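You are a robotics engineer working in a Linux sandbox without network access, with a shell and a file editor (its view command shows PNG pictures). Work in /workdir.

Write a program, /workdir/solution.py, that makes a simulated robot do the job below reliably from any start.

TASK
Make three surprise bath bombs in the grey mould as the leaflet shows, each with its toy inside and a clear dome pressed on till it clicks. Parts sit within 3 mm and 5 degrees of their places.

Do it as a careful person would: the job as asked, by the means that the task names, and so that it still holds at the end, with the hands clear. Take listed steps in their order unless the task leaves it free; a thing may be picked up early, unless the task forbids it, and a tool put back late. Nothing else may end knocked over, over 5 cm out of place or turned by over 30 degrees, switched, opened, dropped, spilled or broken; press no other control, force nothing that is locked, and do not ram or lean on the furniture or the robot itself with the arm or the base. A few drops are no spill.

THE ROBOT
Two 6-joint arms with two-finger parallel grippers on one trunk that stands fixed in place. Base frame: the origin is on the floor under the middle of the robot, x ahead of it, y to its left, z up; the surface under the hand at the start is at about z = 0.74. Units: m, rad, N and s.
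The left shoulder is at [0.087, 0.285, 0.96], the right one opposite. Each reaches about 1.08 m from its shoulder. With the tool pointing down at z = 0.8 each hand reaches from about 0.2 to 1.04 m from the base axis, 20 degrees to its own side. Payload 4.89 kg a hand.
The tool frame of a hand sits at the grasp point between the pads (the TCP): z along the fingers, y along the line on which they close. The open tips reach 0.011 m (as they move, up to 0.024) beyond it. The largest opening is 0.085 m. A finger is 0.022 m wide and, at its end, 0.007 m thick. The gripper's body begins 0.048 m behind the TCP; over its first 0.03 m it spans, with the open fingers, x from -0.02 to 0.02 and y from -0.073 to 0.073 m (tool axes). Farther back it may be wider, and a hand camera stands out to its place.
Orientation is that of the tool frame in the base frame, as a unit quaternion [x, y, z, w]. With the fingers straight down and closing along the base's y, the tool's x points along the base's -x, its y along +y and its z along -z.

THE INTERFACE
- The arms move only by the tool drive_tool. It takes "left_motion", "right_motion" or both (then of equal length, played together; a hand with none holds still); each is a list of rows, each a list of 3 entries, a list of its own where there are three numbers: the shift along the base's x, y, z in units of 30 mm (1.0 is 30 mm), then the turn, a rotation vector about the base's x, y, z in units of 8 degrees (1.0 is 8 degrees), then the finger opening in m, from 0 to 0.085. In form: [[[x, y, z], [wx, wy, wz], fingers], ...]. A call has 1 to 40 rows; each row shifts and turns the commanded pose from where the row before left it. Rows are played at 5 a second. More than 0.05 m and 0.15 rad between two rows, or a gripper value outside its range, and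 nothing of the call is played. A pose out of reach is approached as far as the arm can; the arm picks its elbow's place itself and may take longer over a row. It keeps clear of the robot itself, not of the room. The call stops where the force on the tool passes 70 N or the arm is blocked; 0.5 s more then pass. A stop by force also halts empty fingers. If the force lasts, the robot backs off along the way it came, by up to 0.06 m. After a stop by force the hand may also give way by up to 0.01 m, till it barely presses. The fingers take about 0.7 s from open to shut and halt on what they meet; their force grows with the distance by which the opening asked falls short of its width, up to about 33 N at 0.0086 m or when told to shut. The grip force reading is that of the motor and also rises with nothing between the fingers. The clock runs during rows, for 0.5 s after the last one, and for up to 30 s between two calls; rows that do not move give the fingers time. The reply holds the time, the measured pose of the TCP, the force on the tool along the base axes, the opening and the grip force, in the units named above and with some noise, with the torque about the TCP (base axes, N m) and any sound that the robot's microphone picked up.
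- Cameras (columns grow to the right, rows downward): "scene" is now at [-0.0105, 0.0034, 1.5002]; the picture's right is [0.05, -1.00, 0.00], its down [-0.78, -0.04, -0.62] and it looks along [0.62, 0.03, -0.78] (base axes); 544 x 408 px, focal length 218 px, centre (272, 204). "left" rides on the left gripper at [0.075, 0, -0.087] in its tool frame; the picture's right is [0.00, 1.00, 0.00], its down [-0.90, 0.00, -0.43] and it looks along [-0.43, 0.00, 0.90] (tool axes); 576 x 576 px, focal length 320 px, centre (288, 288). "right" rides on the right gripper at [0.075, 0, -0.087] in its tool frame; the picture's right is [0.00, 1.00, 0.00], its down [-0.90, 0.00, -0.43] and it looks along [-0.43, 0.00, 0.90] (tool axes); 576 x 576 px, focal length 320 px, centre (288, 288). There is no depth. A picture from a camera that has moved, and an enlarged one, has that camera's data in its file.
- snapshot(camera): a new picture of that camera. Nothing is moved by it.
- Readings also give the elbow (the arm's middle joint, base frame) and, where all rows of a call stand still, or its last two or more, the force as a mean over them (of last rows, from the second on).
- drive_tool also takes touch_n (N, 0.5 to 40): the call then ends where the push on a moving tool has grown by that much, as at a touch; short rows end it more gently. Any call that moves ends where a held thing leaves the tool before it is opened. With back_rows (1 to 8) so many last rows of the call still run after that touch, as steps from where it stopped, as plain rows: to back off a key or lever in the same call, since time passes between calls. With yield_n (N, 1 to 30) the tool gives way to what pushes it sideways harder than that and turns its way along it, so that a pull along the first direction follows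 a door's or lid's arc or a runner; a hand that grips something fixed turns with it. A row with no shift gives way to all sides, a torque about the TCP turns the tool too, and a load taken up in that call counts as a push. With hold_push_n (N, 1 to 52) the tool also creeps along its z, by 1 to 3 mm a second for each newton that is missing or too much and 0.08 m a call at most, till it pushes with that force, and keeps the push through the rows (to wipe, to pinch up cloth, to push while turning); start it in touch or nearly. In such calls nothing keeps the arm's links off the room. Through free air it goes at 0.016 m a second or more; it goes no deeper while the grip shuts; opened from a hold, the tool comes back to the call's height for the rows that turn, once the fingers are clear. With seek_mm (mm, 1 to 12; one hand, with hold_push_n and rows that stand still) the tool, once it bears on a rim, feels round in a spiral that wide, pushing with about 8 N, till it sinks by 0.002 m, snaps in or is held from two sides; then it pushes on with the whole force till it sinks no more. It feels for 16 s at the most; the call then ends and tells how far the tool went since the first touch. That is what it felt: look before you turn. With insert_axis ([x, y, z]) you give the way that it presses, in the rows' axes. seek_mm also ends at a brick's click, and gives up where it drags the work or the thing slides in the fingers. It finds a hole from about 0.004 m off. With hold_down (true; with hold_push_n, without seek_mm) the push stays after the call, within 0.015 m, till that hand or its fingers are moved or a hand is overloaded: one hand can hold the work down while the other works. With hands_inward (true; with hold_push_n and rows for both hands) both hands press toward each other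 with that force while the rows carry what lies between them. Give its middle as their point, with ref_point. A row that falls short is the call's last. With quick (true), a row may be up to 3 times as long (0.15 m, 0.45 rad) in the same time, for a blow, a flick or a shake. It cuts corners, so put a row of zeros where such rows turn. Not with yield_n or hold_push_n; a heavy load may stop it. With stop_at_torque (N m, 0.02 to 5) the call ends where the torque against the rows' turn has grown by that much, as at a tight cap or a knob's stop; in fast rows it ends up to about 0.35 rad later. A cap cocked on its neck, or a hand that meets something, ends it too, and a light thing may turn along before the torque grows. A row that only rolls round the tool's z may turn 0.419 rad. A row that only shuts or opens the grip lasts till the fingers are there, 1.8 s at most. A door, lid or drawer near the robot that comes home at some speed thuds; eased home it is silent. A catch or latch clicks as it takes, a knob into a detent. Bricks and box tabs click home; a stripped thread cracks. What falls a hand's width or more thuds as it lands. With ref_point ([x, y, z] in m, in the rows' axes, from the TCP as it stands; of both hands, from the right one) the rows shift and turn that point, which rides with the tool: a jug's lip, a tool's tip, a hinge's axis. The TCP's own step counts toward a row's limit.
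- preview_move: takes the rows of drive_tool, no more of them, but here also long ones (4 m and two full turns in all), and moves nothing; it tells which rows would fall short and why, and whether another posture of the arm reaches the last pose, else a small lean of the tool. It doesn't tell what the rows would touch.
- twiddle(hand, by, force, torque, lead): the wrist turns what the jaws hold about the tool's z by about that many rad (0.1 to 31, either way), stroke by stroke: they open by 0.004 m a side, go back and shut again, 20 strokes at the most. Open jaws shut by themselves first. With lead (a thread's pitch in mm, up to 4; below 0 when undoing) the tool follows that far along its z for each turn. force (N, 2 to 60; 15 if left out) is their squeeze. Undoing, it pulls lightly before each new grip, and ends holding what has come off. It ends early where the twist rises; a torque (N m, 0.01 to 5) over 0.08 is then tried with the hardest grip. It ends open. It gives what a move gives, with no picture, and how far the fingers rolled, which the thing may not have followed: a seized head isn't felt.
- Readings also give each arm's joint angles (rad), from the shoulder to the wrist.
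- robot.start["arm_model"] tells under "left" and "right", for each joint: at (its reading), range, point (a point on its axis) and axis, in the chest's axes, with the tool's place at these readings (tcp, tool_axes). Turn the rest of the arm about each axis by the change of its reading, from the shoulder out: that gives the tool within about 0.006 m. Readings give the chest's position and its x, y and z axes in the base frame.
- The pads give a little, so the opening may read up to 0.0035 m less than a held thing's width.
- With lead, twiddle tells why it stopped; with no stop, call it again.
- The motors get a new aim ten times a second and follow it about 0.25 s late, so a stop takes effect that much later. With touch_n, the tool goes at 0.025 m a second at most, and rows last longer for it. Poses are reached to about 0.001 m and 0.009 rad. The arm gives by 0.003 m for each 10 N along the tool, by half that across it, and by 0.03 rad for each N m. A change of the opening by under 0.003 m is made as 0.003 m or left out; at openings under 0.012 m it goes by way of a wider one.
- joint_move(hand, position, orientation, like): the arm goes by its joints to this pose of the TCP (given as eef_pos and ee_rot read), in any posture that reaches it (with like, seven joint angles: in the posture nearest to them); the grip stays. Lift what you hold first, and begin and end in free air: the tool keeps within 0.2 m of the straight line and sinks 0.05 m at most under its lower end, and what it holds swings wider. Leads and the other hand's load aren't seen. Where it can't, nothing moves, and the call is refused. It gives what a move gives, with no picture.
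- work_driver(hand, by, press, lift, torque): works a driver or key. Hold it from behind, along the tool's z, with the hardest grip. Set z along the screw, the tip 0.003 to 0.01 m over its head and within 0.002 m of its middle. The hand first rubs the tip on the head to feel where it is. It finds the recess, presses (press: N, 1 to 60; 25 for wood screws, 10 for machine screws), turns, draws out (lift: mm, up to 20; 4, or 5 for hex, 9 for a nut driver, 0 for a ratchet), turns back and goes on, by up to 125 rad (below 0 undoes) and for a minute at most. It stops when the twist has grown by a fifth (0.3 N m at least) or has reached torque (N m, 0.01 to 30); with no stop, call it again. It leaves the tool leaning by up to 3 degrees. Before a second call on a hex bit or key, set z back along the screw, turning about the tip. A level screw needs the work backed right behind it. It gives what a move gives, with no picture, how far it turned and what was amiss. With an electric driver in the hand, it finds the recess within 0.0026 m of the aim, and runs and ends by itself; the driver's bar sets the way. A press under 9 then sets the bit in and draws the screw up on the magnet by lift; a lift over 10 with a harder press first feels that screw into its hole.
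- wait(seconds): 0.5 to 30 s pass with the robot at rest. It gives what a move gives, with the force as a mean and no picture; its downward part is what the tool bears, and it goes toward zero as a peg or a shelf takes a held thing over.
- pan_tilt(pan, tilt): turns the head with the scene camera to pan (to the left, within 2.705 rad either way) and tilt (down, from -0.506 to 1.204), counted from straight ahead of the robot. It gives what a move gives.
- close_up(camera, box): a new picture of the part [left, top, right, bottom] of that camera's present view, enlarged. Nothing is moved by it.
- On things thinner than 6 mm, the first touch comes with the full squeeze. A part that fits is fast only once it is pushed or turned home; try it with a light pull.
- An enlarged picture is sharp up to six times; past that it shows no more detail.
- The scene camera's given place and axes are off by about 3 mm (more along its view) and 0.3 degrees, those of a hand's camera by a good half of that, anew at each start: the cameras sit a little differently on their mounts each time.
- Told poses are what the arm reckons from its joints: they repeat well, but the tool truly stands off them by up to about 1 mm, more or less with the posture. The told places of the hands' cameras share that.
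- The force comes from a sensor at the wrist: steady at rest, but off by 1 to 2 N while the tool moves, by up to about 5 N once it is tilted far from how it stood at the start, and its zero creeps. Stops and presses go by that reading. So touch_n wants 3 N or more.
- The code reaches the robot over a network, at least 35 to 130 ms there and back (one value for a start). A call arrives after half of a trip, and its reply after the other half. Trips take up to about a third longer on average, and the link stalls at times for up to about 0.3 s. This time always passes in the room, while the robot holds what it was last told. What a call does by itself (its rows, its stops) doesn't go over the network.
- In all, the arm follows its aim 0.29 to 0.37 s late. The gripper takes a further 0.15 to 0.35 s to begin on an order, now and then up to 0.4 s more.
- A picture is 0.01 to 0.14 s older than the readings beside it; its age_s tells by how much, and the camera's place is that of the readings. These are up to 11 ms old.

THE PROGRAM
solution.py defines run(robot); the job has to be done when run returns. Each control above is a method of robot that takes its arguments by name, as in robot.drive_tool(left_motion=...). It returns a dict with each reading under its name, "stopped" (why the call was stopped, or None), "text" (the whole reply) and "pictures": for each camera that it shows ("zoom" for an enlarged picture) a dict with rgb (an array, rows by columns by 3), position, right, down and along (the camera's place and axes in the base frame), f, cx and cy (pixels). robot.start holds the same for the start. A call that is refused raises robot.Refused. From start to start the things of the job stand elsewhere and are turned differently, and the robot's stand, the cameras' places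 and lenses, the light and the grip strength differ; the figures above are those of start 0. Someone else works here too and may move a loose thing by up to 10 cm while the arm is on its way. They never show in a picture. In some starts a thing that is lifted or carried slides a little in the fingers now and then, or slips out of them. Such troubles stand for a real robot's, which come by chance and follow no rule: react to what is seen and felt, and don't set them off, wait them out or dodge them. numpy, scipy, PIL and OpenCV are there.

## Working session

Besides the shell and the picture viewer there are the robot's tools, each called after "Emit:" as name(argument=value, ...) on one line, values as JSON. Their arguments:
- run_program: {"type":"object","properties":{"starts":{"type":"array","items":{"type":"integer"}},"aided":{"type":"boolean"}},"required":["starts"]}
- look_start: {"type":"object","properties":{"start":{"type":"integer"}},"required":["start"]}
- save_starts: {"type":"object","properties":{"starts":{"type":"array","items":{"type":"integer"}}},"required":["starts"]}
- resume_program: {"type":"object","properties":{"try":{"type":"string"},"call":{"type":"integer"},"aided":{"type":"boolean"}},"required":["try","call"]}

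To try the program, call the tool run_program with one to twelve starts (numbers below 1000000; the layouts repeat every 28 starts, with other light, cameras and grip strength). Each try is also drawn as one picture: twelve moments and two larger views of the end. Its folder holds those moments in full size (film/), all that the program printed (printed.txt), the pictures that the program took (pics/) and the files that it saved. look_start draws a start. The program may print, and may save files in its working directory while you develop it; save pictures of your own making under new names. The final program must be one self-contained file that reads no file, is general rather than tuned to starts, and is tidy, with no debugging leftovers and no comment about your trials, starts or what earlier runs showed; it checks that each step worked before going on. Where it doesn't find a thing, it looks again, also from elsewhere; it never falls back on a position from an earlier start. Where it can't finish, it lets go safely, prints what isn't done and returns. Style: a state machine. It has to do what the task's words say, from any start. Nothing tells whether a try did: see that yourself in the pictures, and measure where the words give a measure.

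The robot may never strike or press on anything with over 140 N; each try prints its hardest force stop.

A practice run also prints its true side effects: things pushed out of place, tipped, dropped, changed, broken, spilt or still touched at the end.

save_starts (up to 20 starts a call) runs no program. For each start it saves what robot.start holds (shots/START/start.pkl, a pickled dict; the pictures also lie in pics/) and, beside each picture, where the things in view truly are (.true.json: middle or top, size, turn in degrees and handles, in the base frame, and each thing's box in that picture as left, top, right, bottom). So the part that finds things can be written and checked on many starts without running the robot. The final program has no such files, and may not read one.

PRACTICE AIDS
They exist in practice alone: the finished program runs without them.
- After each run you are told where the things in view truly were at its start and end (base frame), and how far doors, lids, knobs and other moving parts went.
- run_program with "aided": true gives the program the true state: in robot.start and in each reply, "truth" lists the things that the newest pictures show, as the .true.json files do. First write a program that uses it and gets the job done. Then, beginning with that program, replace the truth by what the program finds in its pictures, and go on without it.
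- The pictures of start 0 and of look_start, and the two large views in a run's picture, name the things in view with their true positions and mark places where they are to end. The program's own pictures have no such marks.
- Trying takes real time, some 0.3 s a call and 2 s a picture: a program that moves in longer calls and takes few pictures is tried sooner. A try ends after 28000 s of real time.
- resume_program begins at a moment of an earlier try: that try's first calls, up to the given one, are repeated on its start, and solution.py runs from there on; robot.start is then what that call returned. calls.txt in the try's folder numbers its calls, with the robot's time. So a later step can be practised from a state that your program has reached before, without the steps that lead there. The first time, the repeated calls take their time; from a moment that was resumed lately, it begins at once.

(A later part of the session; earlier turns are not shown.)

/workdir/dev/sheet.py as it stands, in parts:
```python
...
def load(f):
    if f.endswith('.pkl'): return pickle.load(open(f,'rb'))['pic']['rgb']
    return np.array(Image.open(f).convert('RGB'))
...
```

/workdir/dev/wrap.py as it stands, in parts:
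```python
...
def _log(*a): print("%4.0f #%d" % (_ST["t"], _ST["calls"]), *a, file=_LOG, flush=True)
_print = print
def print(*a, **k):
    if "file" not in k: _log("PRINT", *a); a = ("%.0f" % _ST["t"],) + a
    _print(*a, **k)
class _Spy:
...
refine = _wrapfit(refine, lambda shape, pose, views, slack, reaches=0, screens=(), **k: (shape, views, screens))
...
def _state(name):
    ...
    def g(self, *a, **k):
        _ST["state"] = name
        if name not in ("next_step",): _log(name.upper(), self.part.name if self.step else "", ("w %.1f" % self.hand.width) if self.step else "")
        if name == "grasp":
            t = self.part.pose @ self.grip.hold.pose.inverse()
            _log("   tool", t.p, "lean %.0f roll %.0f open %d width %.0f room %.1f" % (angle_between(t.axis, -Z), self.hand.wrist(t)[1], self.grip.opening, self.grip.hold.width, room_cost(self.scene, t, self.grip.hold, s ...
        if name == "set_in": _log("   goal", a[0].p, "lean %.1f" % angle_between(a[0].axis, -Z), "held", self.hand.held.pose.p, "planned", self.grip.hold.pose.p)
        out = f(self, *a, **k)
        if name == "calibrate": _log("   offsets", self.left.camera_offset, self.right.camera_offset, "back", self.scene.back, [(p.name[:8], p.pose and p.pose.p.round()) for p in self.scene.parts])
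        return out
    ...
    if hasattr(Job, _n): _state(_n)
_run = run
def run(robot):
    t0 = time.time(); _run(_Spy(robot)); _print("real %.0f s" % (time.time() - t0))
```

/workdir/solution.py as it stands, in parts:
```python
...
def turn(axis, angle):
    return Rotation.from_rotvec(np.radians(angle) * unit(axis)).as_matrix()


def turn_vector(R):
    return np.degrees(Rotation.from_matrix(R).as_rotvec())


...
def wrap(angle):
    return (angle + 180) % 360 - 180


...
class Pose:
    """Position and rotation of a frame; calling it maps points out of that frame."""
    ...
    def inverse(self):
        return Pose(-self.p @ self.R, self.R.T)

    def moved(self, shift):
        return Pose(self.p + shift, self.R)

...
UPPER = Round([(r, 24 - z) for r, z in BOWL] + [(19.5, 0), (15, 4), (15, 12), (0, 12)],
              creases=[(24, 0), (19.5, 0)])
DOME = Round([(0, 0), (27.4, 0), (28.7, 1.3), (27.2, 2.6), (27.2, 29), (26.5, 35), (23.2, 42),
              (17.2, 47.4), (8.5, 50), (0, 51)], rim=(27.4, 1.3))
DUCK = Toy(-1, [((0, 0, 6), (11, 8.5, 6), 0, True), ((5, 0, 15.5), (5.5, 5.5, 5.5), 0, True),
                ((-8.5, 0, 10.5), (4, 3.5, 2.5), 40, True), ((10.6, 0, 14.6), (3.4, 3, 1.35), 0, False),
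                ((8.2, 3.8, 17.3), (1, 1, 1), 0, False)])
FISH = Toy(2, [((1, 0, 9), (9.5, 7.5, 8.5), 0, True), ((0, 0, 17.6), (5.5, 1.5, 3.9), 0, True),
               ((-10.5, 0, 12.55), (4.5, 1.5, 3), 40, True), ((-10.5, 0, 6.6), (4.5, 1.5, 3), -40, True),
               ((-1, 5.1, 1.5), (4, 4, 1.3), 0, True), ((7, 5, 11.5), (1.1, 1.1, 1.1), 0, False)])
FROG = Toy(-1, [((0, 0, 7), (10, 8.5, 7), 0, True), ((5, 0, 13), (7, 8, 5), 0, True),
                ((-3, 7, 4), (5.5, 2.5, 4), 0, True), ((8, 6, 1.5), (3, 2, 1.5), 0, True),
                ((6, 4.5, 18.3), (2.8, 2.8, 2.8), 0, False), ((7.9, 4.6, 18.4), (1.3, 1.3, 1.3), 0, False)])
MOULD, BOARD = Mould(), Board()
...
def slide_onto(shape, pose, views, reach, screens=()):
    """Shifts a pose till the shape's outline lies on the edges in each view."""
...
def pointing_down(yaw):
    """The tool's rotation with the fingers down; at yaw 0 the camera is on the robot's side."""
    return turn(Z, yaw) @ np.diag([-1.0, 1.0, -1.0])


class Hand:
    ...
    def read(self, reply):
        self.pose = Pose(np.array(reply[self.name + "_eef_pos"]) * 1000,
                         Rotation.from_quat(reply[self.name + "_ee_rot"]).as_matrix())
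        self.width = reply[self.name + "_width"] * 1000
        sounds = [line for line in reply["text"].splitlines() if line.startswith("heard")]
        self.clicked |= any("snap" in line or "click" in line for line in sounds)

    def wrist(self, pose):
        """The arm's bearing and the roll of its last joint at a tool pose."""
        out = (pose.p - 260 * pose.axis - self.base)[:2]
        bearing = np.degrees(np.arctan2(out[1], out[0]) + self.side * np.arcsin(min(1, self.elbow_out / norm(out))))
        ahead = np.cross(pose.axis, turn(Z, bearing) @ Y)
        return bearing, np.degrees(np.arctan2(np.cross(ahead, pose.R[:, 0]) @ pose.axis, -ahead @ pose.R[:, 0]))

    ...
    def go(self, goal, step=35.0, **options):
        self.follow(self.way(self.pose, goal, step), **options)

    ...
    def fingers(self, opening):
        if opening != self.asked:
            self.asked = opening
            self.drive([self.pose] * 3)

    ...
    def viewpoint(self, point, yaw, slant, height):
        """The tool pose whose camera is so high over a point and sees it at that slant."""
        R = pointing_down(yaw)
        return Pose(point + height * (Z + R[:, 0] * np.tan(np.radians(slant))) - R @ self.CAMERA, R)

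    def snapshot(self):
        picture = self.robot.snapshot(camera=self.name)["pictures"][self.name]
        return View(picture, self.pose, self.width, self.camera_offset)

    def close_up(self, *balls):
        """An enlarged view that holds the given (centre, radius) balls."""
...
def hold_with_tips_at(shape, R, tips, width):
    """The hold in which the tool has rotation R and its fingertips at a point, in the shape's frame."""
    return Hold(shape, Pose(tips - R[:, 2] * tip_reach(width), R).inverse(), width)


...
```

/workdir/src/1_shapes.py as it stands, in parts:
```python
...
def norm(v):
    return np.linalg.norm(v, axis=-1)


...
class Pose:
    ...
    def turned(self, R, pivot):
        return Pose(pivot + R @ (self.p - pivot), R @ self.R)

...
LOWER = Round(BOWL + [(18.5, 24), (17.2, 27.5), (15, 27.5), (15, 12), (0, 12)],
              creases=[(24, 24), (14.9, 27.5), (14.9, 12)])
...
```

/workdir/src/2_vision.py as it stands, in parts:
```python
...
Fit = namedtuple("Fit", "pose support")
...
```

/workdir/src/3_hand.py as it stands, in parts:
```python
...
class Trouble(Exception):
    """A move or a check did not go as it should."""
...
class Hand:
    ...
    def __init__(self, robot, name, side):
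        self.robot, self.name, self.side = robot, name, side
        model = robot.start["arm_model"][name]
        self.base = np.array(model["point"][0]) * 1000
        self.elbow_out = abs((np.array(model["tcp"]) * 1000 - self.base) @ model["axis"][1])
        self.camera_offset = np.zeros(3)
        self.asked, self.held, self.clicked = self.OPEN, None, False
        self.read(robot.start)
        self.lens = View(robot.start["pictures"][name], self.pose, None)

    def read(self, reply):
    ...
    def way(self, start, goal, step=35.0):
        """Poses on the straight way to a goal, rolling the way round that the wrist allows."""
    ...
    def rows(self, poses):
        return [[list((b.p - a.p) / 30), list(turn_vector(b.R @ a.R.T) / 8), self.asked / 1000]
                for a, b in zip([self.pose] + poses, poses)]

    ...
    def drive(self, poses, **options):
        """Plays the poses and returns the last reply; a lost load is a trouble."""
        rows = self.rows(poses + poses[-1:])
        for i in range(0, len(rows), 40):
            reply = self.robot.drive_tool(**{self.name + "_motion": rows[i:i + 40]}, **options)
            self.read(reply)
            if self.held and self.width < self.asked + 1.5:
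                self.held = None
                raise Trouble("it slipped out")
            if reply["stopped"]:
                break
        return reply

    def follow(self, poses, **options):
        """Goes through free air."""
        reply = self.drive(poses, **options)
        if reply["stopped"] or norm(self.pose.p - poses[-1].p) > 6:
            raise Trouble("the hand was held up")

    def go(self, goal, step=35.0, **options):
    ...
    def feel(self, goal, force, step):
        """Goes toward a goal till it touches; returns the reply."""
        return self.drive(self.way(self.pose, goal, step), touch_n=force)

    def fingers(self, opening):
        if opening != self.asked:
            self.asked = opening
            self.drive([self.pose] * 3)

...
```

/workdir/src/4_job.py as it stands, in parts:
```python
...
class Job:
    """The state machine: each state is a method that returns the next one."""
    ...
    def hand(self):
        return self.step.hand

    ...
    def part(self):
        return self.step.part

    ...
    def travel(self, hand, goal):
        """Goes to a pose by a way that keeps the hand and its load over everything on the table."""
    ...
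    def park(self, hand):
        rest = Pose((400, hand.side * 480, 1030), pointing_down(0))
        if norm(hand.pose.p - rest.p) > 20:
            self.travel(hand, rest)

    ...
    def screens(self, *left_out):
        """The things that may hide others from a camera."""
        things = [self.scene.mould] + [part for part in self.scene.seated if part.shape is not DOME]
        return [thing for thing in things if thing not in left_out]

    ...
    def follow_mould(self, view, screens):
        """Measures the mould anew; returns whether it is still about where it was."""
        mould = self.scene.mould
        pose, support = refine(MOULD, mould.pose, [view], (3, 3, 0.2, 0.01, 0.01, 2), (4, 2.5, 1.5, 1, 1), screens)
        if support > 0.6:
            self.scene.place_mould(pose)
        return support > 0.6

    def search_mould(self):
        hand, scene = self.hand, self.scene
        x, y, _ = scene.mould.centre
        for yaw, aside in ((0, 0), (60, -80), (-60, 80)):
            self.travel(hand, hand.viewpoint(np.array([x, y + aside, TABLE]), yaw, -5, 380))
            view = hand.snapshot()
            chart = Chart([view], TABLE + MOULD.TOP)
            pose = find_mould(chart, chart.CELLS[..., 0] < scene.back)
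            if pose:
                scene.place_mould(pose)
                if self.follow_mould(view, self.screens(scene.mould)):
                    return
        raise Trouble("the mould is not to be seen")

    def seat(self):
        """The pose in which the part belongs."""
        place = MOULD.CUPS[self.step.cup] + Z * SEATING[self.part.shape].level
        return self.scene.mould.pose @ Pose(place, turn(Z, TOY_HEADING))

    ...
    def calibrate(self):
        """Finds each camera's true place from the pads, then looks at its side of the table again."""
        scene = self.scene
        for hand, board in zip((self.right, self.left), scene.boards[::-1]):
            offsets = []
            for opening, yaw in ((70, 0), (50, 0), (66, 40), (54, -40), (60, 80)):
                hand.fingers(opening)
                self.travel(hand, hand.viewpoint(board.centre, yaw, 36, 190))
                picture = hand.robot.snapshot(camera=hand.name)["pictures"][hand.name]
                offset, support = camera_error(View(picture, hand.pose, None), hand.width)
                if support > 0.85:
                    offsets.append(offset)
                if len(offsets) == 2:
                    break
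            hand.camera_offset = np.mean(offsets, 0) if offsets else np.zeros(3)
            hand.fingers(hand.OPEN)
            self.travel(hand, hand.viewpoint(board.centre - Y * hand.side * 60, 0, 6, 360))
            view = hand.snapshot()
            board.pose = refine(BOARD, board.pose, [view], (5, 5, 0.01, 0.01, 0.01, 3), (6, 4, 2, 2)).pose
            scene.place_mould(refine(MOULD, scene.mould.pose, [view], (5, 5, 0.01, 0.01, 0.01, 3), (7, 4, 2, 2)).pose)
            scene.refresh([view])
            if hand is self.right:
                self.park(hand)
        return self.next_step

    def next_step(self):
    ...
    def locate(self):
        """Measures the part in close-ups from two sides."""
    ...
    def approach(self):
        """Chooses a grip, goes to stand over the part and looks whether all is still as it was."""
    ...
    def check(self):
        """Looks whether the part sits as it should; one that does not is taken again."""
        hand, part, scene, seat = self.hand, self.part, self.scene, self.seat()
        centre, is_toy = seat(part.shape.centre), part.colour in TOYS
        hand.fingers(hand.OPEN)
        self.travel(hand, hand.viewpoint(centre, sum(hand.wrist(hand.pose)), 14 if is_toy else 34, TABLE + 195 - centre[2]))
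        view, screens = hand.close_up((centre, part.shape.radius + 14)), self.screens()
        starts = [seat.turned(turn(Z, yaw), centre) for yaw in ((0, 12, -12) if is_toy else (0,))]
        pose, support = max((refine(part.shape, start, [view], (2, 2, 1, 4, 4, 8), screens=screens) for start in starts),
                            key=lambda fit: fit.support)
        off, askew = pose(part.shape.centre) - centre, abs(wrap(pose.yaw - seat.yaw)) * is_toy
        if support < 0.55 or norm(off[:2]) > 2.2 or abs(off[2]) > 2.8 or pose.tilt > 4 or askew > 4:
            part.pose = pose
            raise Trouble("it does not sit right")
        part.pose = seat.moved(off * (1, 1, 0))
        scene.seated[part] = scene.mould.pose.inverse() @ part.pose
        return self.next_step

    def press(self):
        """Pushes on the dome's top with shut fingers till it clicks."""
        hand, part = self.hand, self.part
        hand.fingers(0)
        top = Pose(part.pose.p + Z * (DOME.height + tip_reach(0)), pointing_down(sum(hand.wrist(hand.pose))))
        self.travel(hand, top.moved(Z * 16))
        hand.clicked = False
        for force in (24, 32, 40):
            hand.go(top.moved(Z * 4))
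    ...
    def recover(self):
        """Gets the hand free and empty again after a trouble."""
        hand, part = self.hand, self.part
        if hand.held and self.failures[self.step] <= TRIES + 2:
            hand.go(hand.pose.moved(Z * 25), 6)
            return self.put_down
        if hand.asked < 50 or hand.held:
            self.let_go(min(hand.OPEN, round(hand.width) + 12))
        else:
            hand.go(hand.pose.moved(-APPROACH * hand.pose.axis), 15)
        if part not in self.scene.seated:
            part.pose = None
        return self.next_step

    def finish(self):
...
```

View /tmp/a.png

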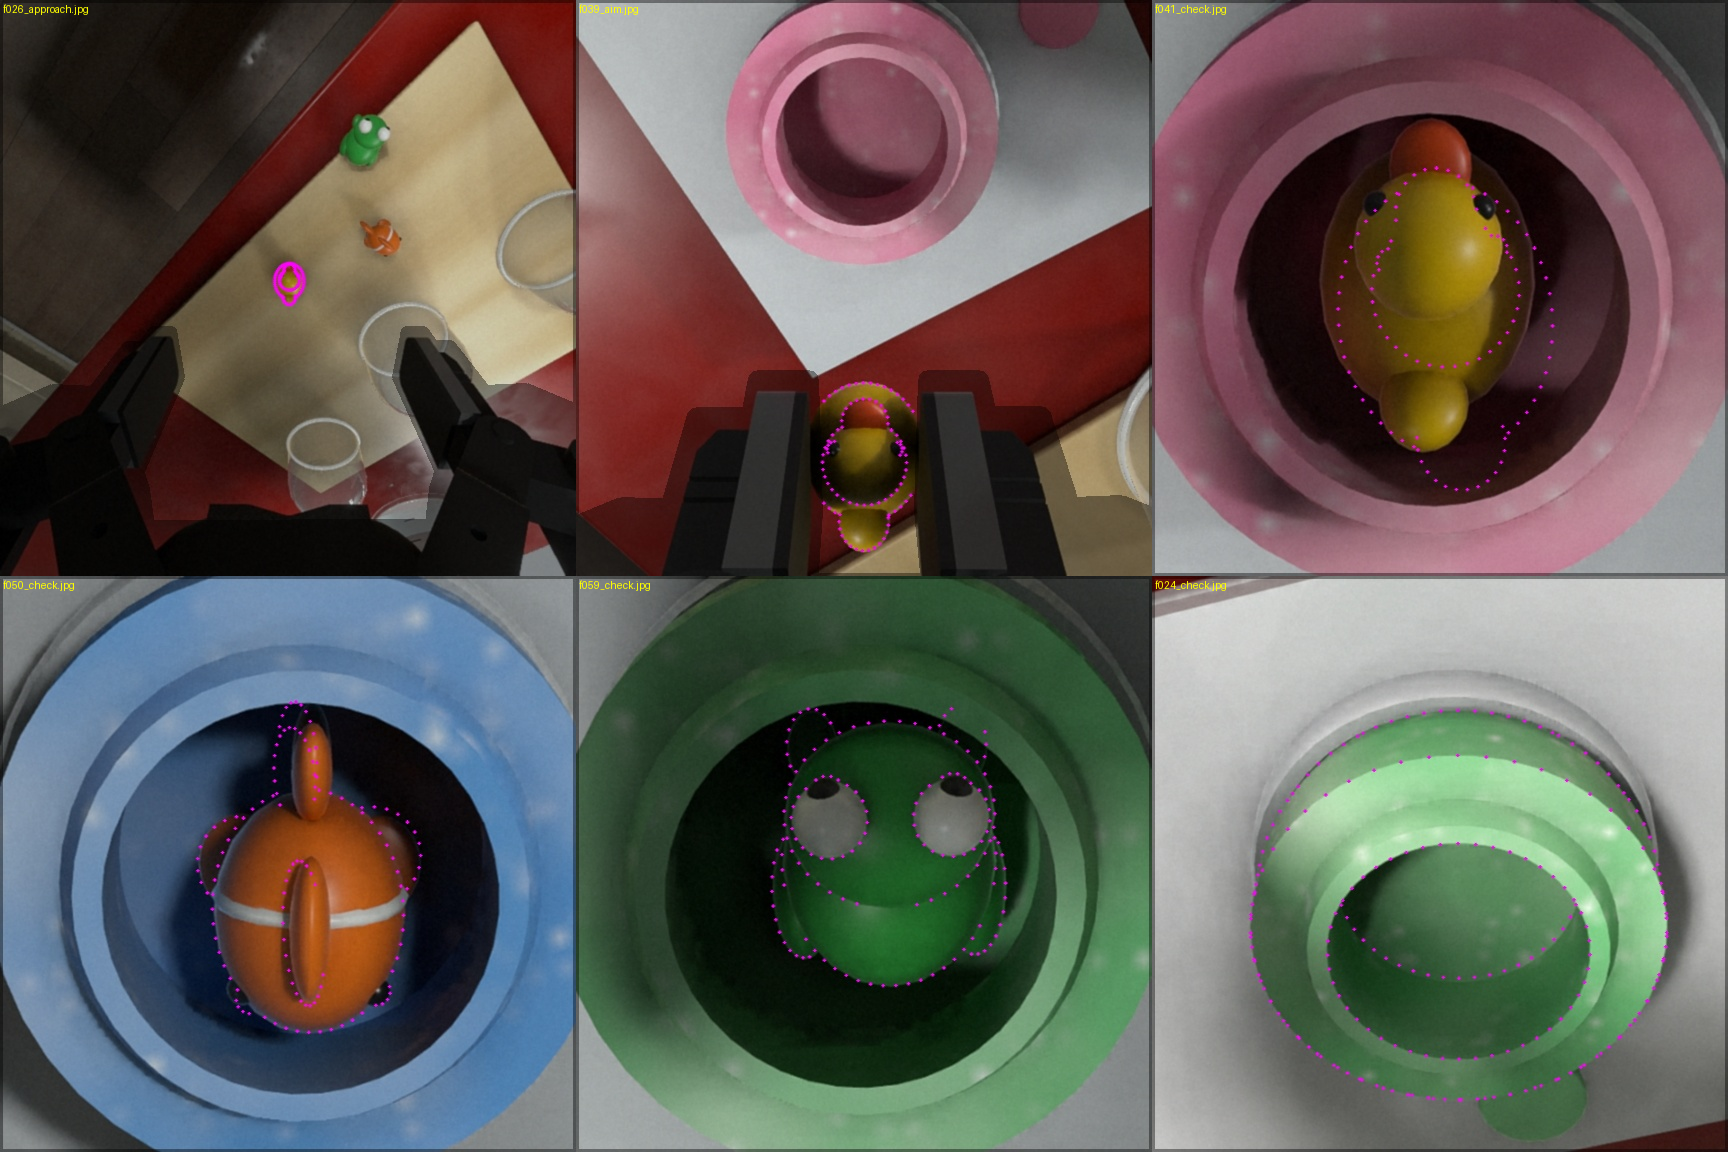

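```bash
cd /workdir; sed -n '1,3p;90,96p;155,166p' runs/012_start7/calls.txt | cut -c1-200; cat dev/base.py | head -50; ls runs | head -60 | tr '\n' ' '
```

```text
1 1.9 s drive_tool
2 1.9 s snapshot
3 3.8 s drive_tool
90 167.3 s drive_tool
91 168.6 s drive_tool
92 168.7 s close_up
93 172.8 s drive_tool
94 175.5 s drive_tool
95 175.5 s close_up
96 178.6 s drive_tool
155 284.0 s drive_tool
156 288.3 s drive_tool
157 288.3 s snapshot
158 288.4 s close_up
159 289.7 s drive_tool
160 292.4 s drive_tool
161 296.4 s drive_tool
162 298.3 s drive_tool
163 299.9 s drive_tool
164 302.4 s drive_tool
165 303.7 s drive_tool
166 303.8 s close_up
import numpy as np, cv2, pickle, time
from scipy.spatial.transform import Rotation as Rot
DOWN = Rot.from_quat([0,1,0,0])
def down(yaw=0.0, pitch=0.0):
    """pitch>0: fingers point forward"""
    return Rot.from_euler('z', yaw, degrees=True)*Rot.from_euler('y', -pitch, degrees=True)*DOWN
class Dev:
    def __init__(s, robot):
        s.robot=robot; s.r=robot.start; s.n=0
        s.p={h:np.array(s.r[h+'_eef_pos']) for h in('left','right')}
        s.R={h:Rot.from_quat(s.r[h+'_ee_rot']) for h in('left','right')}
        s.w={h:min(0.085,s.r[h+'_width']) for h in('left','right')}
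        s.truth=s.r.get('truth')
    def go(s,h,p=None,R=None,w=None,step=0.04,rest=1,**kw):
        p=s.p[h] if p is None else np.array(p,float); R=s.R[h] if R is None else R; w=s.w[h] if w is None else w
        d=p-s.p[h]; rv=(R*s.R[h].inv()).as_rotvec()
        n=int(max(1,np.ceil(np.linalg.norm(d)/step),np.ceil(np.linalg.norm(rv)/0.13)))
        rows=[[list(d/n/0.03),list(np.degrees(rv)/n/8),w]]*n+[[[0,0,0],[0,0,0],w]]*rest
        while rows:
            s.r=s.robot.drive_tool(**{h+'_motion':rows[:40]},**kw); rows=rows[40:]
            if s.r['stopped']: break
        s.w[h]=w
        if s.r['stopped']:
            s.p[h]=np.array(s.r[h+'_eef_pos']); s.R[h]=Rot.from_quat(s.r[h+'_ee_rot'])
        else: s.p[h]=p; s.R[h]=R
        return s.r
    def show(s,h,tag=''):
        r=s.r; print(tag,'t',r['time_s'],'pos',r[h+'_eef_pos'],'F',r[h+'_contact_force'],'T',r[h+'_ft_torque'],'w',r[h+'_width'],'gf',r[h+'_grasp_force'],[l[:60] for l in r['text'].split('\n') if not l.startswith(('left joints','right joints','left_','right_','time_s','chest','head'))])
    def aim(s,h,target,dist,R):
        """put the camera so that it looks at target from dist"""
        along=R.apply([-0.43,0,0.903]); cam=np.array(target)-dist*along
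        return s.go(h,cam-R.apply([0.075,0,-0.087]),R)
    def snap(s,h,name,box=None):
        r=s.robot.close_up(camera=h,box=box) if box else s.robot.snapshot(camera=h)
        pic=r['pictures']['zoom' if box else h]
        pickle.dump(dict(pic=dict(pic),truth=r.get('truth'),r={k:v for k,v in s.r.items() if k not in('pictures','truth')}),open(name+'.pkl','wb'))
        return pic
    def find(s,name):
        return [t for t in s.truth if name in t['name']]
def tip(w): return 0.011+(np.sqrt(57.15**2-(w*500-4.9)**2)-43.0)*0.001*0.94
def brief(T,*names):
    return '; '.join('%s %s y%d t%d'%(t['name'],t['centre'],t['yaw'],t['tilt']) for t in T if any(n in t['name'] for n in names))
001_start0 003_start0 004_start8 005_start7 006_start7 007_start11 009_start2 010_start0 011_start1 011_start10 011_start11 011_start12 011_start2 011_start3 011_start4 011_start5 011_start6 011_start7 011_start8 011_start9 012_start7 
```

```bash
cd /workdir; cat > dev/build.sh <<'EOF'
#!/bin/bash
# build.sh [final | [state.pkl|-] [experiment.py]]
cd /workdir
cat src/[0-9]*.py > solution.py
if [ "$1" != final ]; then
  cat dev/wrap.py >> solution.py
  [ -n "$1" ] && [ "$1" != - ] && echo "_RESUME = '/workdir/$1'" >> solution.py
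  [ -n "$2" ] && cat $2 >> solution.py
fi
python3 -c "import ast;ast.parse(open('solution.py').read())" && python3 -m pyflakes solution.py 2>/dev/null | head; wc -l solution.py
EOF
python3 - <<'EOF'
s=open('/workdir/dev/wrap.py').read()
s=s.replace('''        _ST["state"] = name
''','''        _ST["state"] = name
        if name == "next_step": _dump(self)
''')
s=s.replace('''_run = run
def run(robot):
    t0 = time.time(); _run(_Spy(robot)); _print("real %.0f s" % (time.time() - t0))''','''_RESUME = None; _EXP = None
_NAMED = "LOWER UPPER DOME DUCK FISH FROG MOULD BOARD".split()
class _P(pickle.Pickler):
    def persistent_id(s, o):
        if isinstance(o, _Spy): return "robot"
        if isinstance(o, type) and globals().get(o.__name__) is o and o.__module__ == Job.__module__: return o.__name__
        for n in _NAMED:
            if o is globals()[n]: return n
def _dump(job):
    for h in (job.left, job.right): h.lens.rgb = h.lens.clear = None
    with open("state_%d.pkl" % _ST["calls"], "wb") as f: _P(f).dump((job, _ST["calls"], _ST["t"]))
def _load(path, spy):
    class U(pickle.Unpickler):
        def persistent_load(s, n): return spy if n == "robot" else globals()[n]
    job, _ST["calls"], _ST["t"] = U(open(path, "rb")).load()
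    return job
def run(robot):
    t0 = time.time(); spy = _Spy(robot)
    if _RESUME:
        job = _load(_RESUME, spy); job.survey = job.next_step
    else: job = Job(spy)
    (_EXP or Job.run)(job); _print("real %.0f s" % (time.time() - t0))
''')
open('/workdir/dev/wrap.py','w').write(s)

s=open('/workdir/src/4_job.py').read()
s=s.replace('''            view = hand.snapshot()
            pose, support = refine(part.shape, part.pose, [view], (2, 2, 0.1, 0.1, 0.1, 0.1), (2.5, 1.5, 1, 1), self.screens())
''','''            view, zoom = hand.snapshot(), hand.close_up((part.centre, part.shape.radius + 12))
            pose, support = refine(part.shape, part.pose, [zoom], (2, 2, 0.1, 0.1, 0.1, 0.1), screens=self.screens())
''')
open('/workdir/src/4_job.py','w').write(s)
EOF
cat > dev/e1.py <<'EOF'

def _EXP(job):
    s = job.survey
    while s != job.next_step: s = s()
    _dump(job)
    job.step = job.steps[3]; hand = job.hand; job.park(job.left)
    job.locate(); job.approach()
    # servo test
    p0 = hand.pose
    def raw(d, n=2):
        r = hand.robot.drive_tool(right_motion=[[list(np.array(d) / 30), [0, 0, 0], 0.085]] + [[[0, 0, 0], [0, 0, 0], 0.085]] * (n - 1)); hand.read(r)
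        _log("raw", d, np.round(hand.pose.p - p0.p, 2).tolist())
    for d in [(0,0,0),(0,0,0),(0.5,0,0),(0.5,0,0),(0.5,0,0),(0.5,0,0),(0,0,0),(-0.5,0,0),(-0.5,0,0),(-1,0,0),(0,0.5,0),(0,0.5,0),(0,0.5,0),(0,-1.5,0),(30,0,0),(0,0,0),(0,0,0),(-30,0,0),(0,0,0),(0,0,0),(0,30,0),(0,0,0),(0,-30,0),(0,0,0),(0,0,0)]: raw(d)
    for k in (3, 4, 5):
        job.step = job.steps[k]; part = job.part; job.locate()
        for spin, h, drop, mode in ((0, 8, 8.5, "A"), (0, 8, 8.5, "B"), (0, 8, 8.5, "C"), (0, 16.3, 0, "A"), (90, 16.3, 0, "A")):
            if abs(hand.wrist(part.pose @ Pose(R=pointing_down(spin)))[1]) > 90: spin += 180
            hold = hold_with_tips_at(part.shape, pointing_down(spin), Z * h, 16)
            tool = part.pose @ hold.pose.inverse()
            hand.fingers(34); job.travel(hand, tool.moved(Z * 50)); hand.go(tool, 8); hand.fingers(6); w = hand.width
            inh = hand.pose.inverse() @ part.pose
            hand.go(hand.pose.moved(Z * (drop or 25)), 5)
            v = hand.close_up((hand.pose(inh(part.shape.centre)), 22))
            f = refine(part.shape, hand.pose @ inh, [v], (2, 1, 1, 3, 3, 3), frame=hand.pose.R); held = hand.pose.inverse() @ f.pose
            _log("HELD", part.name, spin, h, "w %.1f %.1f" % (w, hand.width), "moved in hand", held.p - inh.p, turn_vector(held.R @ inh.R.T))
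            if not drop: hand.go(tool, 4)
            before = hand.pose @ held
            if mode == "B": hand.fingers(round(hand.width) + 3)
            if mode == "C": hand.fingers(round(hand.width) - 1); hand.fingers(round(hand.width) + 3)
            hand.fingers(30); hand.go(hand.pose.moved(Z * 50), 12); hand.fingers(60)
            job.travel(hand, hand.viewpoint(part.centre, sum(hand.wrist(hand.pose)), 14, 180))
            v = hand.close_up((part.centre, 24))
            f = refine(part.shape, slide_onto(part.shape, part.pose, [v], 6), [v], (3, 3, 0.1, 3, 3, 10)); part.pose = Pose((*f.pose.p[:2], 747.5), turn(Z, f.pose.yaw))
            _log("LANDED", part.name, mode, drop, (f.pose.p - before.p) @ before.R, "dyaw %.1f" % wrap(f.pose.yaw - before.yaw), "s %.2f" % f.support)
            if f.support < 0.7: job.locate()
EOF
dev/build.sh - dev/e1.py
```

```text
1589 solution.py
```

Emit:
run_program(starts=[7], aided=true)

```text
start 7: the program crashed; ended at 179 s after 114 calls; force stops 0; side effects: none; picture: runs/013_start7/film.png
truly, at the start (base frame, m): three cup mould middle [0.673, -0.053, 0.749], turned 82.0 degrees; lower shell middle [0.576, 0.15, 0.761], turned -103.0 degrees; tiny toy duck middle [0.587, -0.361, 0.758], turned 134.0 degrees; upper shell middle [0.683, 0.22, 0.759], turned -19.0 degrees; lower shell middle [0.625, 0.32, 0.761], turned -90.0 degrees; tiny toy fish middle [0.603, -0.308, 0.758], turned 10.0 degrees; upper shell middle [0.715, 0.15, 0.759], turned -90.0 degrees; lower shell middle [0.592, 0.232, 0.761], turned 167.0 degrees; tiny toy frog middle [0.561, -0.284, 0.758], turned 114.0 degrees; upper shell middle [0.727, 0.306, 0.759], turned -144.0 degrees; mould dome middle [0.676, -0.243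, 0.773], turned -39.0 degrees; mould dome middle [0.672, -0.341, 0.773], turned -51.0 degrees; mould dome middle [0.707, -0.444, 0.773], turned -171.0 degrees; shell board middle [0.67, 0.235, 0.744], turned -90.0 degrees; kitchen scale tare button middle [0.817, 0.34, 0.759], slid to -0.0 (shut 0.0, open 0.002); kitchen scale middle [0.903, 0.395, 0.749], turned -90.0 degrees
truly, at the end (base frame, m): three cup mould middle [0.673, -0.053, 0.749], turned 82.0 degrees; lower shell middle [0.576, 0.15, 0.761], turned -103.0 degrees; tiny toy duck middle [0.586, -0.359, 0.758], turned 133.0 degrees; upper shell middle [0.683, 0.22, 0.759], turned -19.0 degrees; lower shell middle [0.625, 0.32, 0.761], turned -90.0 degrees; tiny toy fish middle [0.603, -0.308, 0.758], turned 10.0 degrees; upper shell middle [0.715, 0.15, 0.759], turned -90.0 degrees; lower shell middle [0.592, 0.232, 0.761], turned 167.0 degrees; tiny toy frog middle [0.561, -0.284, 0.758], turned 114.0 degrees; upper shell middle [0.727, 0.306, 0.759], turned -144.0 degrees; mould dome middle [0.676, -0.243, 0.773], turned -39.0 degrees; mould dome middle [0.672, -0.341, 0.773], turned -51.0 degrees; mould dome middle [0.707, -0.444, 0.773], turned -171.0 degrees; toy and dome board middle [0.656, -0.354, 0.744], turned -92.0 degrees; strip and cover board middle [0.72, -0.322, 0.558], turned -90.0 degrees; measuring jug middle [0.865, -0.475, 0.812], turned -90.0 degrees
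truly, parts that move: kitchen scale tare button slides from 0 (shut) to 2 (open) mm: -0 at the start, -0 to -0 on the way, -0 at the end
Traceback (most recent call last):
  File "solution.py", line 1553, in run
    (_EXP or Job.run)(job); _print("real %.0f s" % (time.time() - t0))
    ~~~~~~~~~~~~~~~~~^^^^^
  File "solution.py", line 1576, in _EXP
    hand.go(hand.pose.moved(Z * (drop or 25)), 5)
    ~~~~~~~^^^^^^^^^^^^^^^^^^^^^^^^^^^^^^^^^^^^^^
  File "solution.py", line 808, in go
    self.follow(self.way(self.pose, goal, step), **options)
    ~~~~~~~~~~~^^^^^^^^^^^^^^^^^^^^^^^^^^^^^^^^^^^^^^^^^^^^
  File "solution.py", line 805, in follow
    raise Trouble("the hand was held up")
<run_path>.Trouble: the hand was held up
```

```bash
cd /workdir; grep -v "fit f" runs/013_start7/log.txt | tail -n +4 | cut -c1-200; grep "fit f" runs/013_start7/log.txt | tail -8; tail -5 runs/013_start7/calls.txt
```

```text
  48 #24 LOCATE duck w 85.2
  54 #28 APPROACH duck w 85.2
  63 #33 raw (0, 0, 0) [-0.2, 0.1, -0.3]
  64 #34 raw (0, 0, 0) [-0.2, 0.1, -0.3]
  65 #35 raw (0.5, 0, 0) [-0.2, 0.1, -0.3]
  66 #36 raw (0.5, 0, 0) [0.7, 0.1, 0.1]
  67 #37 raw (0.5, 0, 0) [0.6, 0.1, 0.2]
  68 #38 raw (0.5, 0, 0) [1.7, 0.0, -0.4]
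  69 #39 raw (0, 0, 0) [1.7, 0.0, -0.3]
  70 #40 raw (-0.5, 0, 0) [1.7, 0.0, -0.4]
  71 #41 raw (-0.5, 0, 0) [0.7, 0.1, -0.3]
  72 #42 raw (-1, 0, 0) [-0.2, 0.2, -0.2]
  73 #43 raw (0, 0.5, 0) [-0.2, 0.2, -0.3]
  74 #44 raw (0, 0.5, 0) [-0.4, 1.3, -0.3]
  75 #45 raw (0, 0.5, 0) [-0.4, 1.3, -0.3]
  76 #46 raw (0, -1.5, 0) [-0.4, 0.3, 0.0]
  78 #47 raw (30, 0, 0) [30.0, -0.1, -0.4]
  79 #48 raw (0, 0, 0) [29.9, -0.1, -0.4]
  80 #49 raw (0, 0, 0) [29.9, -0.1, -0.5]
  81 #50 raw (-30, 0, 0) [-0.2, 0.1, -0.6]
  82 #51 raw (0, 0, 0) [-0.1, 0.1, -0.6]
  83 #52 raw (0, 0, 0) [-0.1, 0.1, -0.5]
  84 #53 raw (0, 30, 0) [-0.7, 30.2, 0.4]
  85 #54 raw (0, 0, 0) [-0.6, 30.3, 0.4]
  86 #55 raw (0, -30, 0) [-0.6, 0.4, -0.1]
  87 #56 raw (0, 0, 0) [-0.6, 0.3, -0.2]
  88 #57 raw (0, 0, 0) [-0.6, 0.3, -0.2]
  88 #57 LOCATE duck w 85.2
 104 #67 HELD duck 180 8 w 16.0 16.0 moved in hand [-0.9 -0.1  0.8] [-0.3 -0.5 -0.1]
 111 #72 LANDED duck A 8.5 [ 1.6 -0.6 -6.9] dyaw -0.2 s 1.00
 120 #78 HELD duck 180 8 w 16.0 16.0 moved in hand [-1.7  0.3  0.8] [-0.5 -0.6 -0.1]
 129 #84 LANDED duck B 8.5 [ 1.7 -0.2 -7. ] dyaw -0.2 s 0.99
 138 #90 HELD duck 180 8 w 16.0 16.0 moved in hand [-1.3 -0.5  0.8] [-0.  -0.6 -0.1]
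 149 #97 LANDED duck C 8.5 [ 1.5 -0.6 -7.4] dyaw -0.1 s 0.99
 159 #103 HELD duck 180 16.3 w 14.5 14.5 moved in hand [-1.2 -0.6  0.8] [-0.4 -0.3 -0.1]
 168 #109 LANDED duck A 0 [ 1.5 -0.5  0.1] dyaw -0.3 s 0.99
 179 #114    drive [ 587.  -360.8  798.7] F [-0.1, -0.1, -0.7] w 0.3 stopped in row 3 (right hand): the held thing left the tool; the commanded pose is now the measured one 
 104 #67    fit f010 Toy [ 586.5 -362.   754.5] t0.6 y134.0 s0.98 err [-0.6 -1.  -1. ] true t0 y134.0
 111 #72    fit f011 Toy [ 586.  -360.5  747.5] t0.8 y133.8 s1.00 err [-1.   0.4  0. ] true t0 y134.0
 120 #78    fit f012 Toy [ 587.1 -361.7  754.5] t0.8 y133.9 s0.99 err [-1.  -1.6 -1. ] true t0 y134.0
 129 #84    fit f013 Toy [ 586.1 -360.3  747.5] t0.7 y133.7 s0.99 err [-0.9  0.6 -0. ] true t0 y134.0
 138 #90    fit f014 Toy [ 586.6 -361.8  754.9] t0.6 y133.8 s0.98 err [-0.5 -0.7 -0.6] true t0 y134.0
 149 #97    fit f015 Toy [ 586.  -360.4  747.5] t0.6 y133.7 s0.99 err [-1.   0.5 -0. ] true t0 y134.0
 159 #103    fit f016 Toy [ 587.1 -361.5  771.6] t0.5 y133.8 s0.98 err [-1.  -0.5 -0.9] true t0 y134.0
 168 #109    fit f017 Toy [ 586.5 -360.8  747.7] t0.8 y133.0 s0.99 err [-1.4  0.1  0.2] true t0 y133.0
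110 169.7 s drive_tool
111 173.4 s drive_tool
112 175.6 s drive_tool
113 178.3 s drive_tool
114 179.3 s drive_tool
```

```bash
cd /workdir; python3 - <<'EOF'
def sub(f, pairs):
    s=open(f).read()
    for a,b in pairs:
        assert s.count(a)==1, (f, a, s.count(a))
        s=s.replace(a,b)
    open(f,'w').write(s)
open('dev/sub.py','w').write('''def sub(f, *pairs):
    f="/workdir/src/"+f if "/" not in f else f
    s=open(f).read()
    for a,b in pairs:
        assert s.count(a)==1, (f, a, s.count(a))
        s=s.replace(a,b)
    open(f,"w").write(s)
''')
sub('src/3_hand.py', [
('''        self.read(robot.start)
''','''        self.read(robot.start)
        self.target = self.pose
'''),
('''for a, b in zip([self.pose] + poses, poses)]''','''for a, b in zip([self.target] + poses, poses)]'''),
('''        rows = self.rows(poses + poses[-1:])
        for i in range(0, len(rows), 40):
            reply = self.robot.drive_tool(**{self.name + "_motion": rows[i:i + 40]}, **options)
            self.read(reply)
''','''        poses = poses + poses[-1:]
        while poses:
            batch, poses = poses[:40], poses[40:]
            reply = self.robot.drive_tool(**{self.name + "_motion": self.rows(batch)}, **options)
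            self.read(reply)
            self.target = self.pose if reply["stopped"] else batch[-1]
'''),
('''        if reply["stopped"] or norm(self.pose.p - poses[-1].p) > 6:
''','''        if reply["stopped"] or norm(self.pose.p - poses[-1].p) > 6:
            self.target = self.pose
'''),
('''self.follow(self.way(self.pose, goal, step), **options)''','''self.follow(self.way(self.target, goal, step), **options)'''),
('''self.drive(self.way(self.pose, goal, step), touch_n=force)''','''self.drive(self.way(self.target, goal, step), touch_n=force)'''),
('''self.drive([self.pose] * 3)''','''self.drive([self.target] * 3)'''),
])
sub('src/4_job.py', [
('''(3, 3, 0.2, 0.01, 0.01, 2)''','''(3, 3, 0.01, 0.01, 0.01, 2)'''),
('''(2, 2, 0.1, 0.1, 0.1, 0.1),
                                   screens=self.screens(base) + load)''','''(2, 2, 0.01, 0.01, 0.01, 0.01),
                                   screens=self.screens(base) + load)'''),
('''        view, screens = hand.close_up((centre, part.shape.radius + 14)), self.screens()
        starts = [seat.turned(turn(Z, yaw), centre) for yaw in ((0, 12, -12) if is_toy else (0,))]
        pose, support = max((refine(part.shape, start, [view], (2, 2, 1, 4, 4, 8), screens=screens) for start in starts),
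                            key=lambda fit: fit.support)
        off, askew = pose(part.shape.centre) - centre, abs(wrap(pose.yaw - seat.yaw)) * is_toy
        if support < 0.55 or norm(off[:2]) > 2.2 or abs(off[2]) > 2.8 or pose.tilt > 4 or askew > 4:
            part.pose = pose
            raise Trouble("it does not sit right")
''','''        view, screens = hand.close_up((centre, part.shape.radius + 14)), self.screens()
        best = Fit(seat, 0.0)
        for yaw in (0, 12, -12) if is_toy else (0,):
            start = slide_onto(part.shape, seat.turned(turn(Z, yaw), centre), [view], 6, screens)
            start = start.moved((start.p - view.eye) * (seat.p[2] - start.p[2]) / (start.p[2] - view.eye[2]))
            best = max(best, refine(part.shape, start, [view], (2, 2, 0.5, 4, 4, 8), screens=screens), key=lambda fit: fit.support)
            if best.support > 0.85:
                break
        pose, support = best
        if is_toy:
            shell = self.step.below[0]
            seen = refine(LOWER, shell.pose, [view], (2, 2, 0.01, 0.01, 0.01, 0.01), screens=self.screens(shell)).pose
            pose = pose.moved(shell.pose.p - seen.p)
            centre = shell.pose(Z * 12 + part.shape.centre)
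        off, askew = pose(part.shape.centre) - centre, abs(wrap(pose.yaw - seat.yaw)) * is_toy
        print("   off", off.round(1), round(askew, 1), round(pose.tilt, 1))
        if support < 0.55 or norm(off[:2]) > 2.0 or abs(off[2]) > 2.8 or pose.tilt > 4 or askew > 3.5:
            part.pose = pose
            raise Trouble("it does not sit right")
'''),
('''        if part not in self.scene.seated:
            part.pose = None
        return self.next_step
''','''        return self.next_step
'''),
])
EOF
dev/build.sh
```

```text
1567 solution.py
```

Emit:
run_program(starts=[7], aided=true)

```text
start 7: the program ran to its end; ended at 195 s after 110 calls; force stops 0; side effects: none; picture: runs/014_start7/film.png
truly, at the start (base frame, m): three cup mould middle [0.673, -0.053, 0.749], turned 82.0 degrees; lower shell middle [0.576, 0.15, 0.761], turned -103.0 degrees; tiny toy duck middle [0.587, -0.361, 0.758], turned 134.0 degrees; upper shell middle [0.683, 0.22, 0.759], turned -19.0 degrees; lower shell middle [0.625, 0.32, 0.761], turned -90.0 degrees; tiny toy fish middle [0.603, -0.308, 0.758], turned 10.0 degrees; upper shell middle [0.715, 0.15, 0.759], turned -90.0 degrees; lower shell middle [0.592, 0.232, 0.761], turned 167.0 degrees; tiny toy frog middle [0.561, -0.284, 0.758], turned 114.0 degrees; upper shell middle [0.727, 0.306, 0.759], turned -144.0 degrees; mould dome middle [0.676, -0.243, 0.773], turned -39.0 degrees; mould dome middle [0.672, -0.341, 0.773], turned -51.0 degrees; mould dome middle [0.707, -0.444, 0.773], turned -171.0 degrees; shell board middle [0.67, 0.235, 0.744], turned -90.0 degrees; kitchen scale tare button middle [0.817, 0.34, 0.759], slid to -0.0 (shut 0.0, open 0.002); kitchen scale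 middle [0.903, 0.395, 0.749], turned -90.0 degrees
truly, at the end (base frame, m): three cup mould middle [0.673, -0.053, 0.749], turned 82.0 degrees; lower shell middle [0.654, -0.131, 0.761], turned -128.0 degrees; tiny toy duck middle [0.587, -0.361, 0.758], turned 134.0 degrees; upper shell middle [0.683, 0.22, 0.759], turned -19.0 degrees; lower shell middle [0.771, 0.088, 0.757], turned -132.0 degrees; tiny toy fish middle [0.603, -0.308, 0.758], turned 10.0 degrees; upper shell middle [0.715, 0.15, 0.759], turned -90.0 degrees; lower shell middle [0.592, 0.232, 0.761], turned 167.0 degrees; tiny toy frog middle [0.561, -0.284, 0.758], turned 114.0 degrees; upper shell middle [0.727, 0.306, 0.759], turned -144.0 degrees; mould dome middle [0.676, -0.243, 0.773], turned -39.0 degrees; mould dome middle [0.672, -0.341, 0.773], turned -51.0 degrees; mould dome middle [0.707, -0.444, 0.773], turned -171.0 degrees; toy and dome board middle [0.656, -0.354, 0.744], turned -92.0 degrees
truly, parts that move: kitchen scale tare button slides from 0 (shut) to 2 (open) mm: -0 at the start, -0 to -0 on the way, -0 at the end
85    off [-1.  -0.9  0.2] 0.0 0.3
111 blue lower shell: it slipped out
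173 blue lower shell: it cannot be made out in the hand
177 blue lower shell: the hand was held up
178 blue lower shell: the hand was held up
179 blue lower shell: the hand was held up
180 blue lower shell: the hand was held up
182 blue lower shell: the hand was held up
183 blue lower shell: the hand was held up
184 blue lower shell: the hand was held up
185 blue lower shell: the hand was held up
188 blue lower shell: the hand was held up
189 blue lower shell: the hand was held up
190 blue lower shell: the hand was held up
190 blue lower shell: the hand was held up
195 Not done: blue lower shell, green lower shell, duck, fish, frog, white upper shell, yellow upper shell, purple upper shell, dome for the pink cup, dome for the blue cup, dome for the green cup
real 131 s
```

```bash
cd /workdir; tail -n +9 runs/014_start7/log.txt | cut -c1-250 | head -80
```

```text
  42 #23    offsets [-0.1 -2.9  0.1] [-0.1 -0.8  0.3] back 786.0 [('pink low', array([577., 154., 748.])), ('blue low', array([624., 327., 748.])), ('green lo', array([598., 237., 748.])), ('white up', array([680., 224., 748.])), ('yellow u', array([
  42 #23 LOCATE pink lower shell w 85.2
  50 #27    fit f007 Round [576.  149.9 747.7] t0.2 y-0.4 s0.93 err [-0.1 -0.1  0.5] true t0 y-103.0
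  50 #27 APPROACH pink lower shell w 85.2
  53 #31    fit f008 Round [575.4 150.1 747.5] t0.0 y-0.4 s0.95 err [-0.6  0.1  0.3] true t0 y-103.0
  53 #31 GRASP pink lower shell w 85.2
  53 #31    tool [575.4 150.1 781.8] lean 0 roll -1 open 62 width 48 room 0.0 
  66 #36 AIM pink lower shell w 47.9
  70 #38    fit f009 Mould [671.8 -51.6 740. ] t0.0 y81.5 s0.63 err [-1.2  1.4 -0.2] true t0 y82.0
  70 #39    fit f010 Round [ 676.4 -148.5  818.2] t0.3 y-23.7 s0.91 err [-0.6  0.5  0.9] true t0 y-127.0
  70 #39    fit f011 Round [ 677.1 -149.1  817.4] t0.8 y-23.8 s0.92 err [-0.1  0.   0.1] true t0 y-127.0
  70 #39 SET_IN pink lower shell w 47.9
  70 #39    goal [ 654.2 -129.9  782.2] lean 0.8 held [-0.4  0.1 34.7] planned [ 0.   0.  34.3]
  75 #41    drive [ 654.1 -130.9  789.8] F [-0.2, 0.0, -0.1] w 47.9  
  78 #42    drive [ 653.8 -130.8  782.7] F [-0.2, 0.3, 1.0] w 47.9 stopped in row 15 (left hand): the force on the tool changed by as much as was asked; the commanded pose now l 
  82 #44 CHECK pink lower shell w 60.0
  85 #47    fit f012 Round [ 653.2 -130.7  747.7] t0.3 y51.3 s0.92 err [-0.9  0.2  0.5] true t0 y-128.0
  85 #47 PRINT    off [-1.  -0.9  0.2] 0.0 0.3
  85 #47 LOCATE blue lower shell w 84.8
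  92 #51    fit f013 Round [625.2 320.  747.5] t0.3 y-0.3 s0.94 err [ 0.1 -0.   0.2] true t0 y-90.0
  92 #51 APPROACH blue lower shell w 84.8
  95 #55    fit f014 Round [625.  319.9 747.5] t0.0 y-0.3 s0.96 err [-0.  -0.1  0.3] true t0 y-90.0
  95 #55 GRASP blue lower shell w 84.8
  95 #55    tool [625.  319.9 781.8] lean 0 roll -4 open 62 width 48 room 0.0 
 108 #60 AIM blue lower shell w 47.9
 111 #61    drive [682.2  -8.5 889.5] F [0.3, 0.0, 0.1] w 44.4 stopped in row 13 (left hand): the held thing left the tool; the commanded pose is now the measured one ['heard: thud']
 111 #61 PRINT blue lower shell: it slipped out
 111 #61 RECOVER blue lower shell w 44.4
 115 #63 LOCATE blue lower shell w 56.4
 123 #68    fit f015 Round [625.  319.9 747.5] t0.0 y0.0 s0.00 err [33.  87.9  0.3] true t0 y167.0
 123 #68 LOCATE blue lower shell w 85.2
 123 #68 SEARCH blue lower shell w 85.2
 139 #74    fit f016 Round [670.7  55.3 756.2] t21.9 y-5.4 s0.95 err [ 0.1  0.4 -0. ] true t22 y-103.0
 139 #74 APPROACH blue lower shell w 85.2
 142 #78    fit f017 Round [670.4  55.2 756. ] t21.9 y-5.4 s0.98 err [-0.3  0.3 -0.2] true t22 y-103.0
 142 #78 GRASP blue lower shell w 85.2
 142 #78    tool [668.7  67.9 787.8] lean 22 roll 7 open 62 width 48 room 0.0 
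 155 #83 AIM blue lower shell w 47.6
 158 #85    fit f018 Mould [671.9 -51.9 740. ] t0.0 y81.5 s0.55 err [-1.1  1.1 -0.2] true t0 y82.0
 158 #85 SEARCH_MOULD blue lower shell w 47.6
 160 #87    fit f019 Mould [671.6 -52.1 740. ] t0.0 y81.5 s0.72 err [-1.4  0.9 -0.2] true t0 y82.0
 164 #89    fit f020 Mould [671.8 -52.  740. ] t0.0 y81.5 s0.56 err [-1.2  1.  -0.2] true t0 y82.0
 164 #89 SEARCH_MOULD blue lower shell w 47.6
 166 #91    fit f021 Mould [671.6 -52.1 740. ] t0.0 y81.4 s0.65 err [-1.4  0.9 -0.2] true t0 y82.0
 171 #93    fit f022 Mould [672.1 -51.9 740. ] t0.0 y81.5 s0.55 err [-0.9  1.1 -0.2] true t0 y82.0
 171 #93 SEARCH_MOULD blue lower shell w 47.6
 173 #95    fit f023 Mould [671.6 -52.1 740. ] t0.0 y81.4 s0.72 err [-1.4  0.9 -0.2] true t0 y82.0
 173 #96    fit f024 Round [779.1 -53.3 998.9] t0.3 y-0.5 s0.00 err [-0.9 -0.2  0.6] true t1 y-97.0
 173 #96    fit f025 Round [ 772.3  -53.2 1000.2] t20.2 y-0.5 s0.00 err [-3.  -0.2  1.1] true t1 y-97.0
 173 #96    fit f026 Round [ 785.9  -53.3 1000. ] t19.8 y-0.4 s0.00 err [ 1.3 -0.3  0.9] true t1 y-97.0
 173 #96    fit f027 Round [779.1 -53.3 993.9] t0.3 y-0.5 s0.00 err [-0.9 -0.3 -4.4] true t1 y-97.0
 173 #96    fit f028 Round [772.3 -53.2 995.2] t20.2 y-0.5 s0.00 err [-3.  -0.2 -3.9] true t1 y-97.0
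 173 #96    fit f029 Round [785.9 -53.3 995. ] t19.8 y-0.4 s0.00 err [ 1.2 -0.3 -4.1] true t1 y-97.0
 173 #96    fit f030 Round [779.  -53.3 988.9] t0.3 y-0.5 s0.00 err [-0.9 -0.3 -9.4] true t1 y-97.0
 173 #96    fit f031 Round [772.2 -53.2 990.2] t20.2 y-0.5 s0.00 err [-3.  -0.2 -8.9] true t1 y-97.0
 173 #96    fit f032 Round [785.9 -53.3 990. ] t19.8 y-0.4 s0.00 err [ 1.2 -0.3 -9.1] true t1 y-97.0
 173 #96 PRINT blue lower shell: it cannot be made out in the hand
 173 #96 RECOVER blue lower shell w 47.6
 177 #97 PRINT blue lower shell: the hand was held up
 177 #97 RECOVER blue lower shell w 47.6
 178 #98 PRINT blue lower shell: the hand was held up
 178 #98 RECOVER blue lower shell w 47.6
 179 #99 PRINT blue lower shell: the hand was held up
 179 #99 RECOVER blue lower shell w 47.6
 180 #100 PRINT blue lower shell: the hand was held up
 180 #100 RECOVER blue lower shell w 47.6
 182 #101 PRINT blue lower shell: the hand was held up
 182 #101 RECOVER blue lower shell w 47.6
 183 #102 PRINT blue lower shell: the hand was held up
 183 #102 RECOVER blue lower shell w 47.6
 184 #103 PRINT blue lower shell: the hand was held up
 184 #103 RECOVER blue lower shell w 47.6
 185 #104 PRINT blue lower shell: the hand was held up
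 185 #104 RECOVER blue lower shell w 47.6
 187 #105    drive [ 767.5  -45.4 1098.2] F [0.5, 0.4, -0.1] w 60.0  ['heard: thud']
 188 #106 PRINT blue lower shell: the hand was held up
 188 #106 RECOVER blue lower shell w 60.0
 189 #107 PRINT blue lower shell: the hand was held up
 189 #107 RECOVER blue lower shell w 60.0
 190 #108 PRINT blue lower shell: the hand was held up
```

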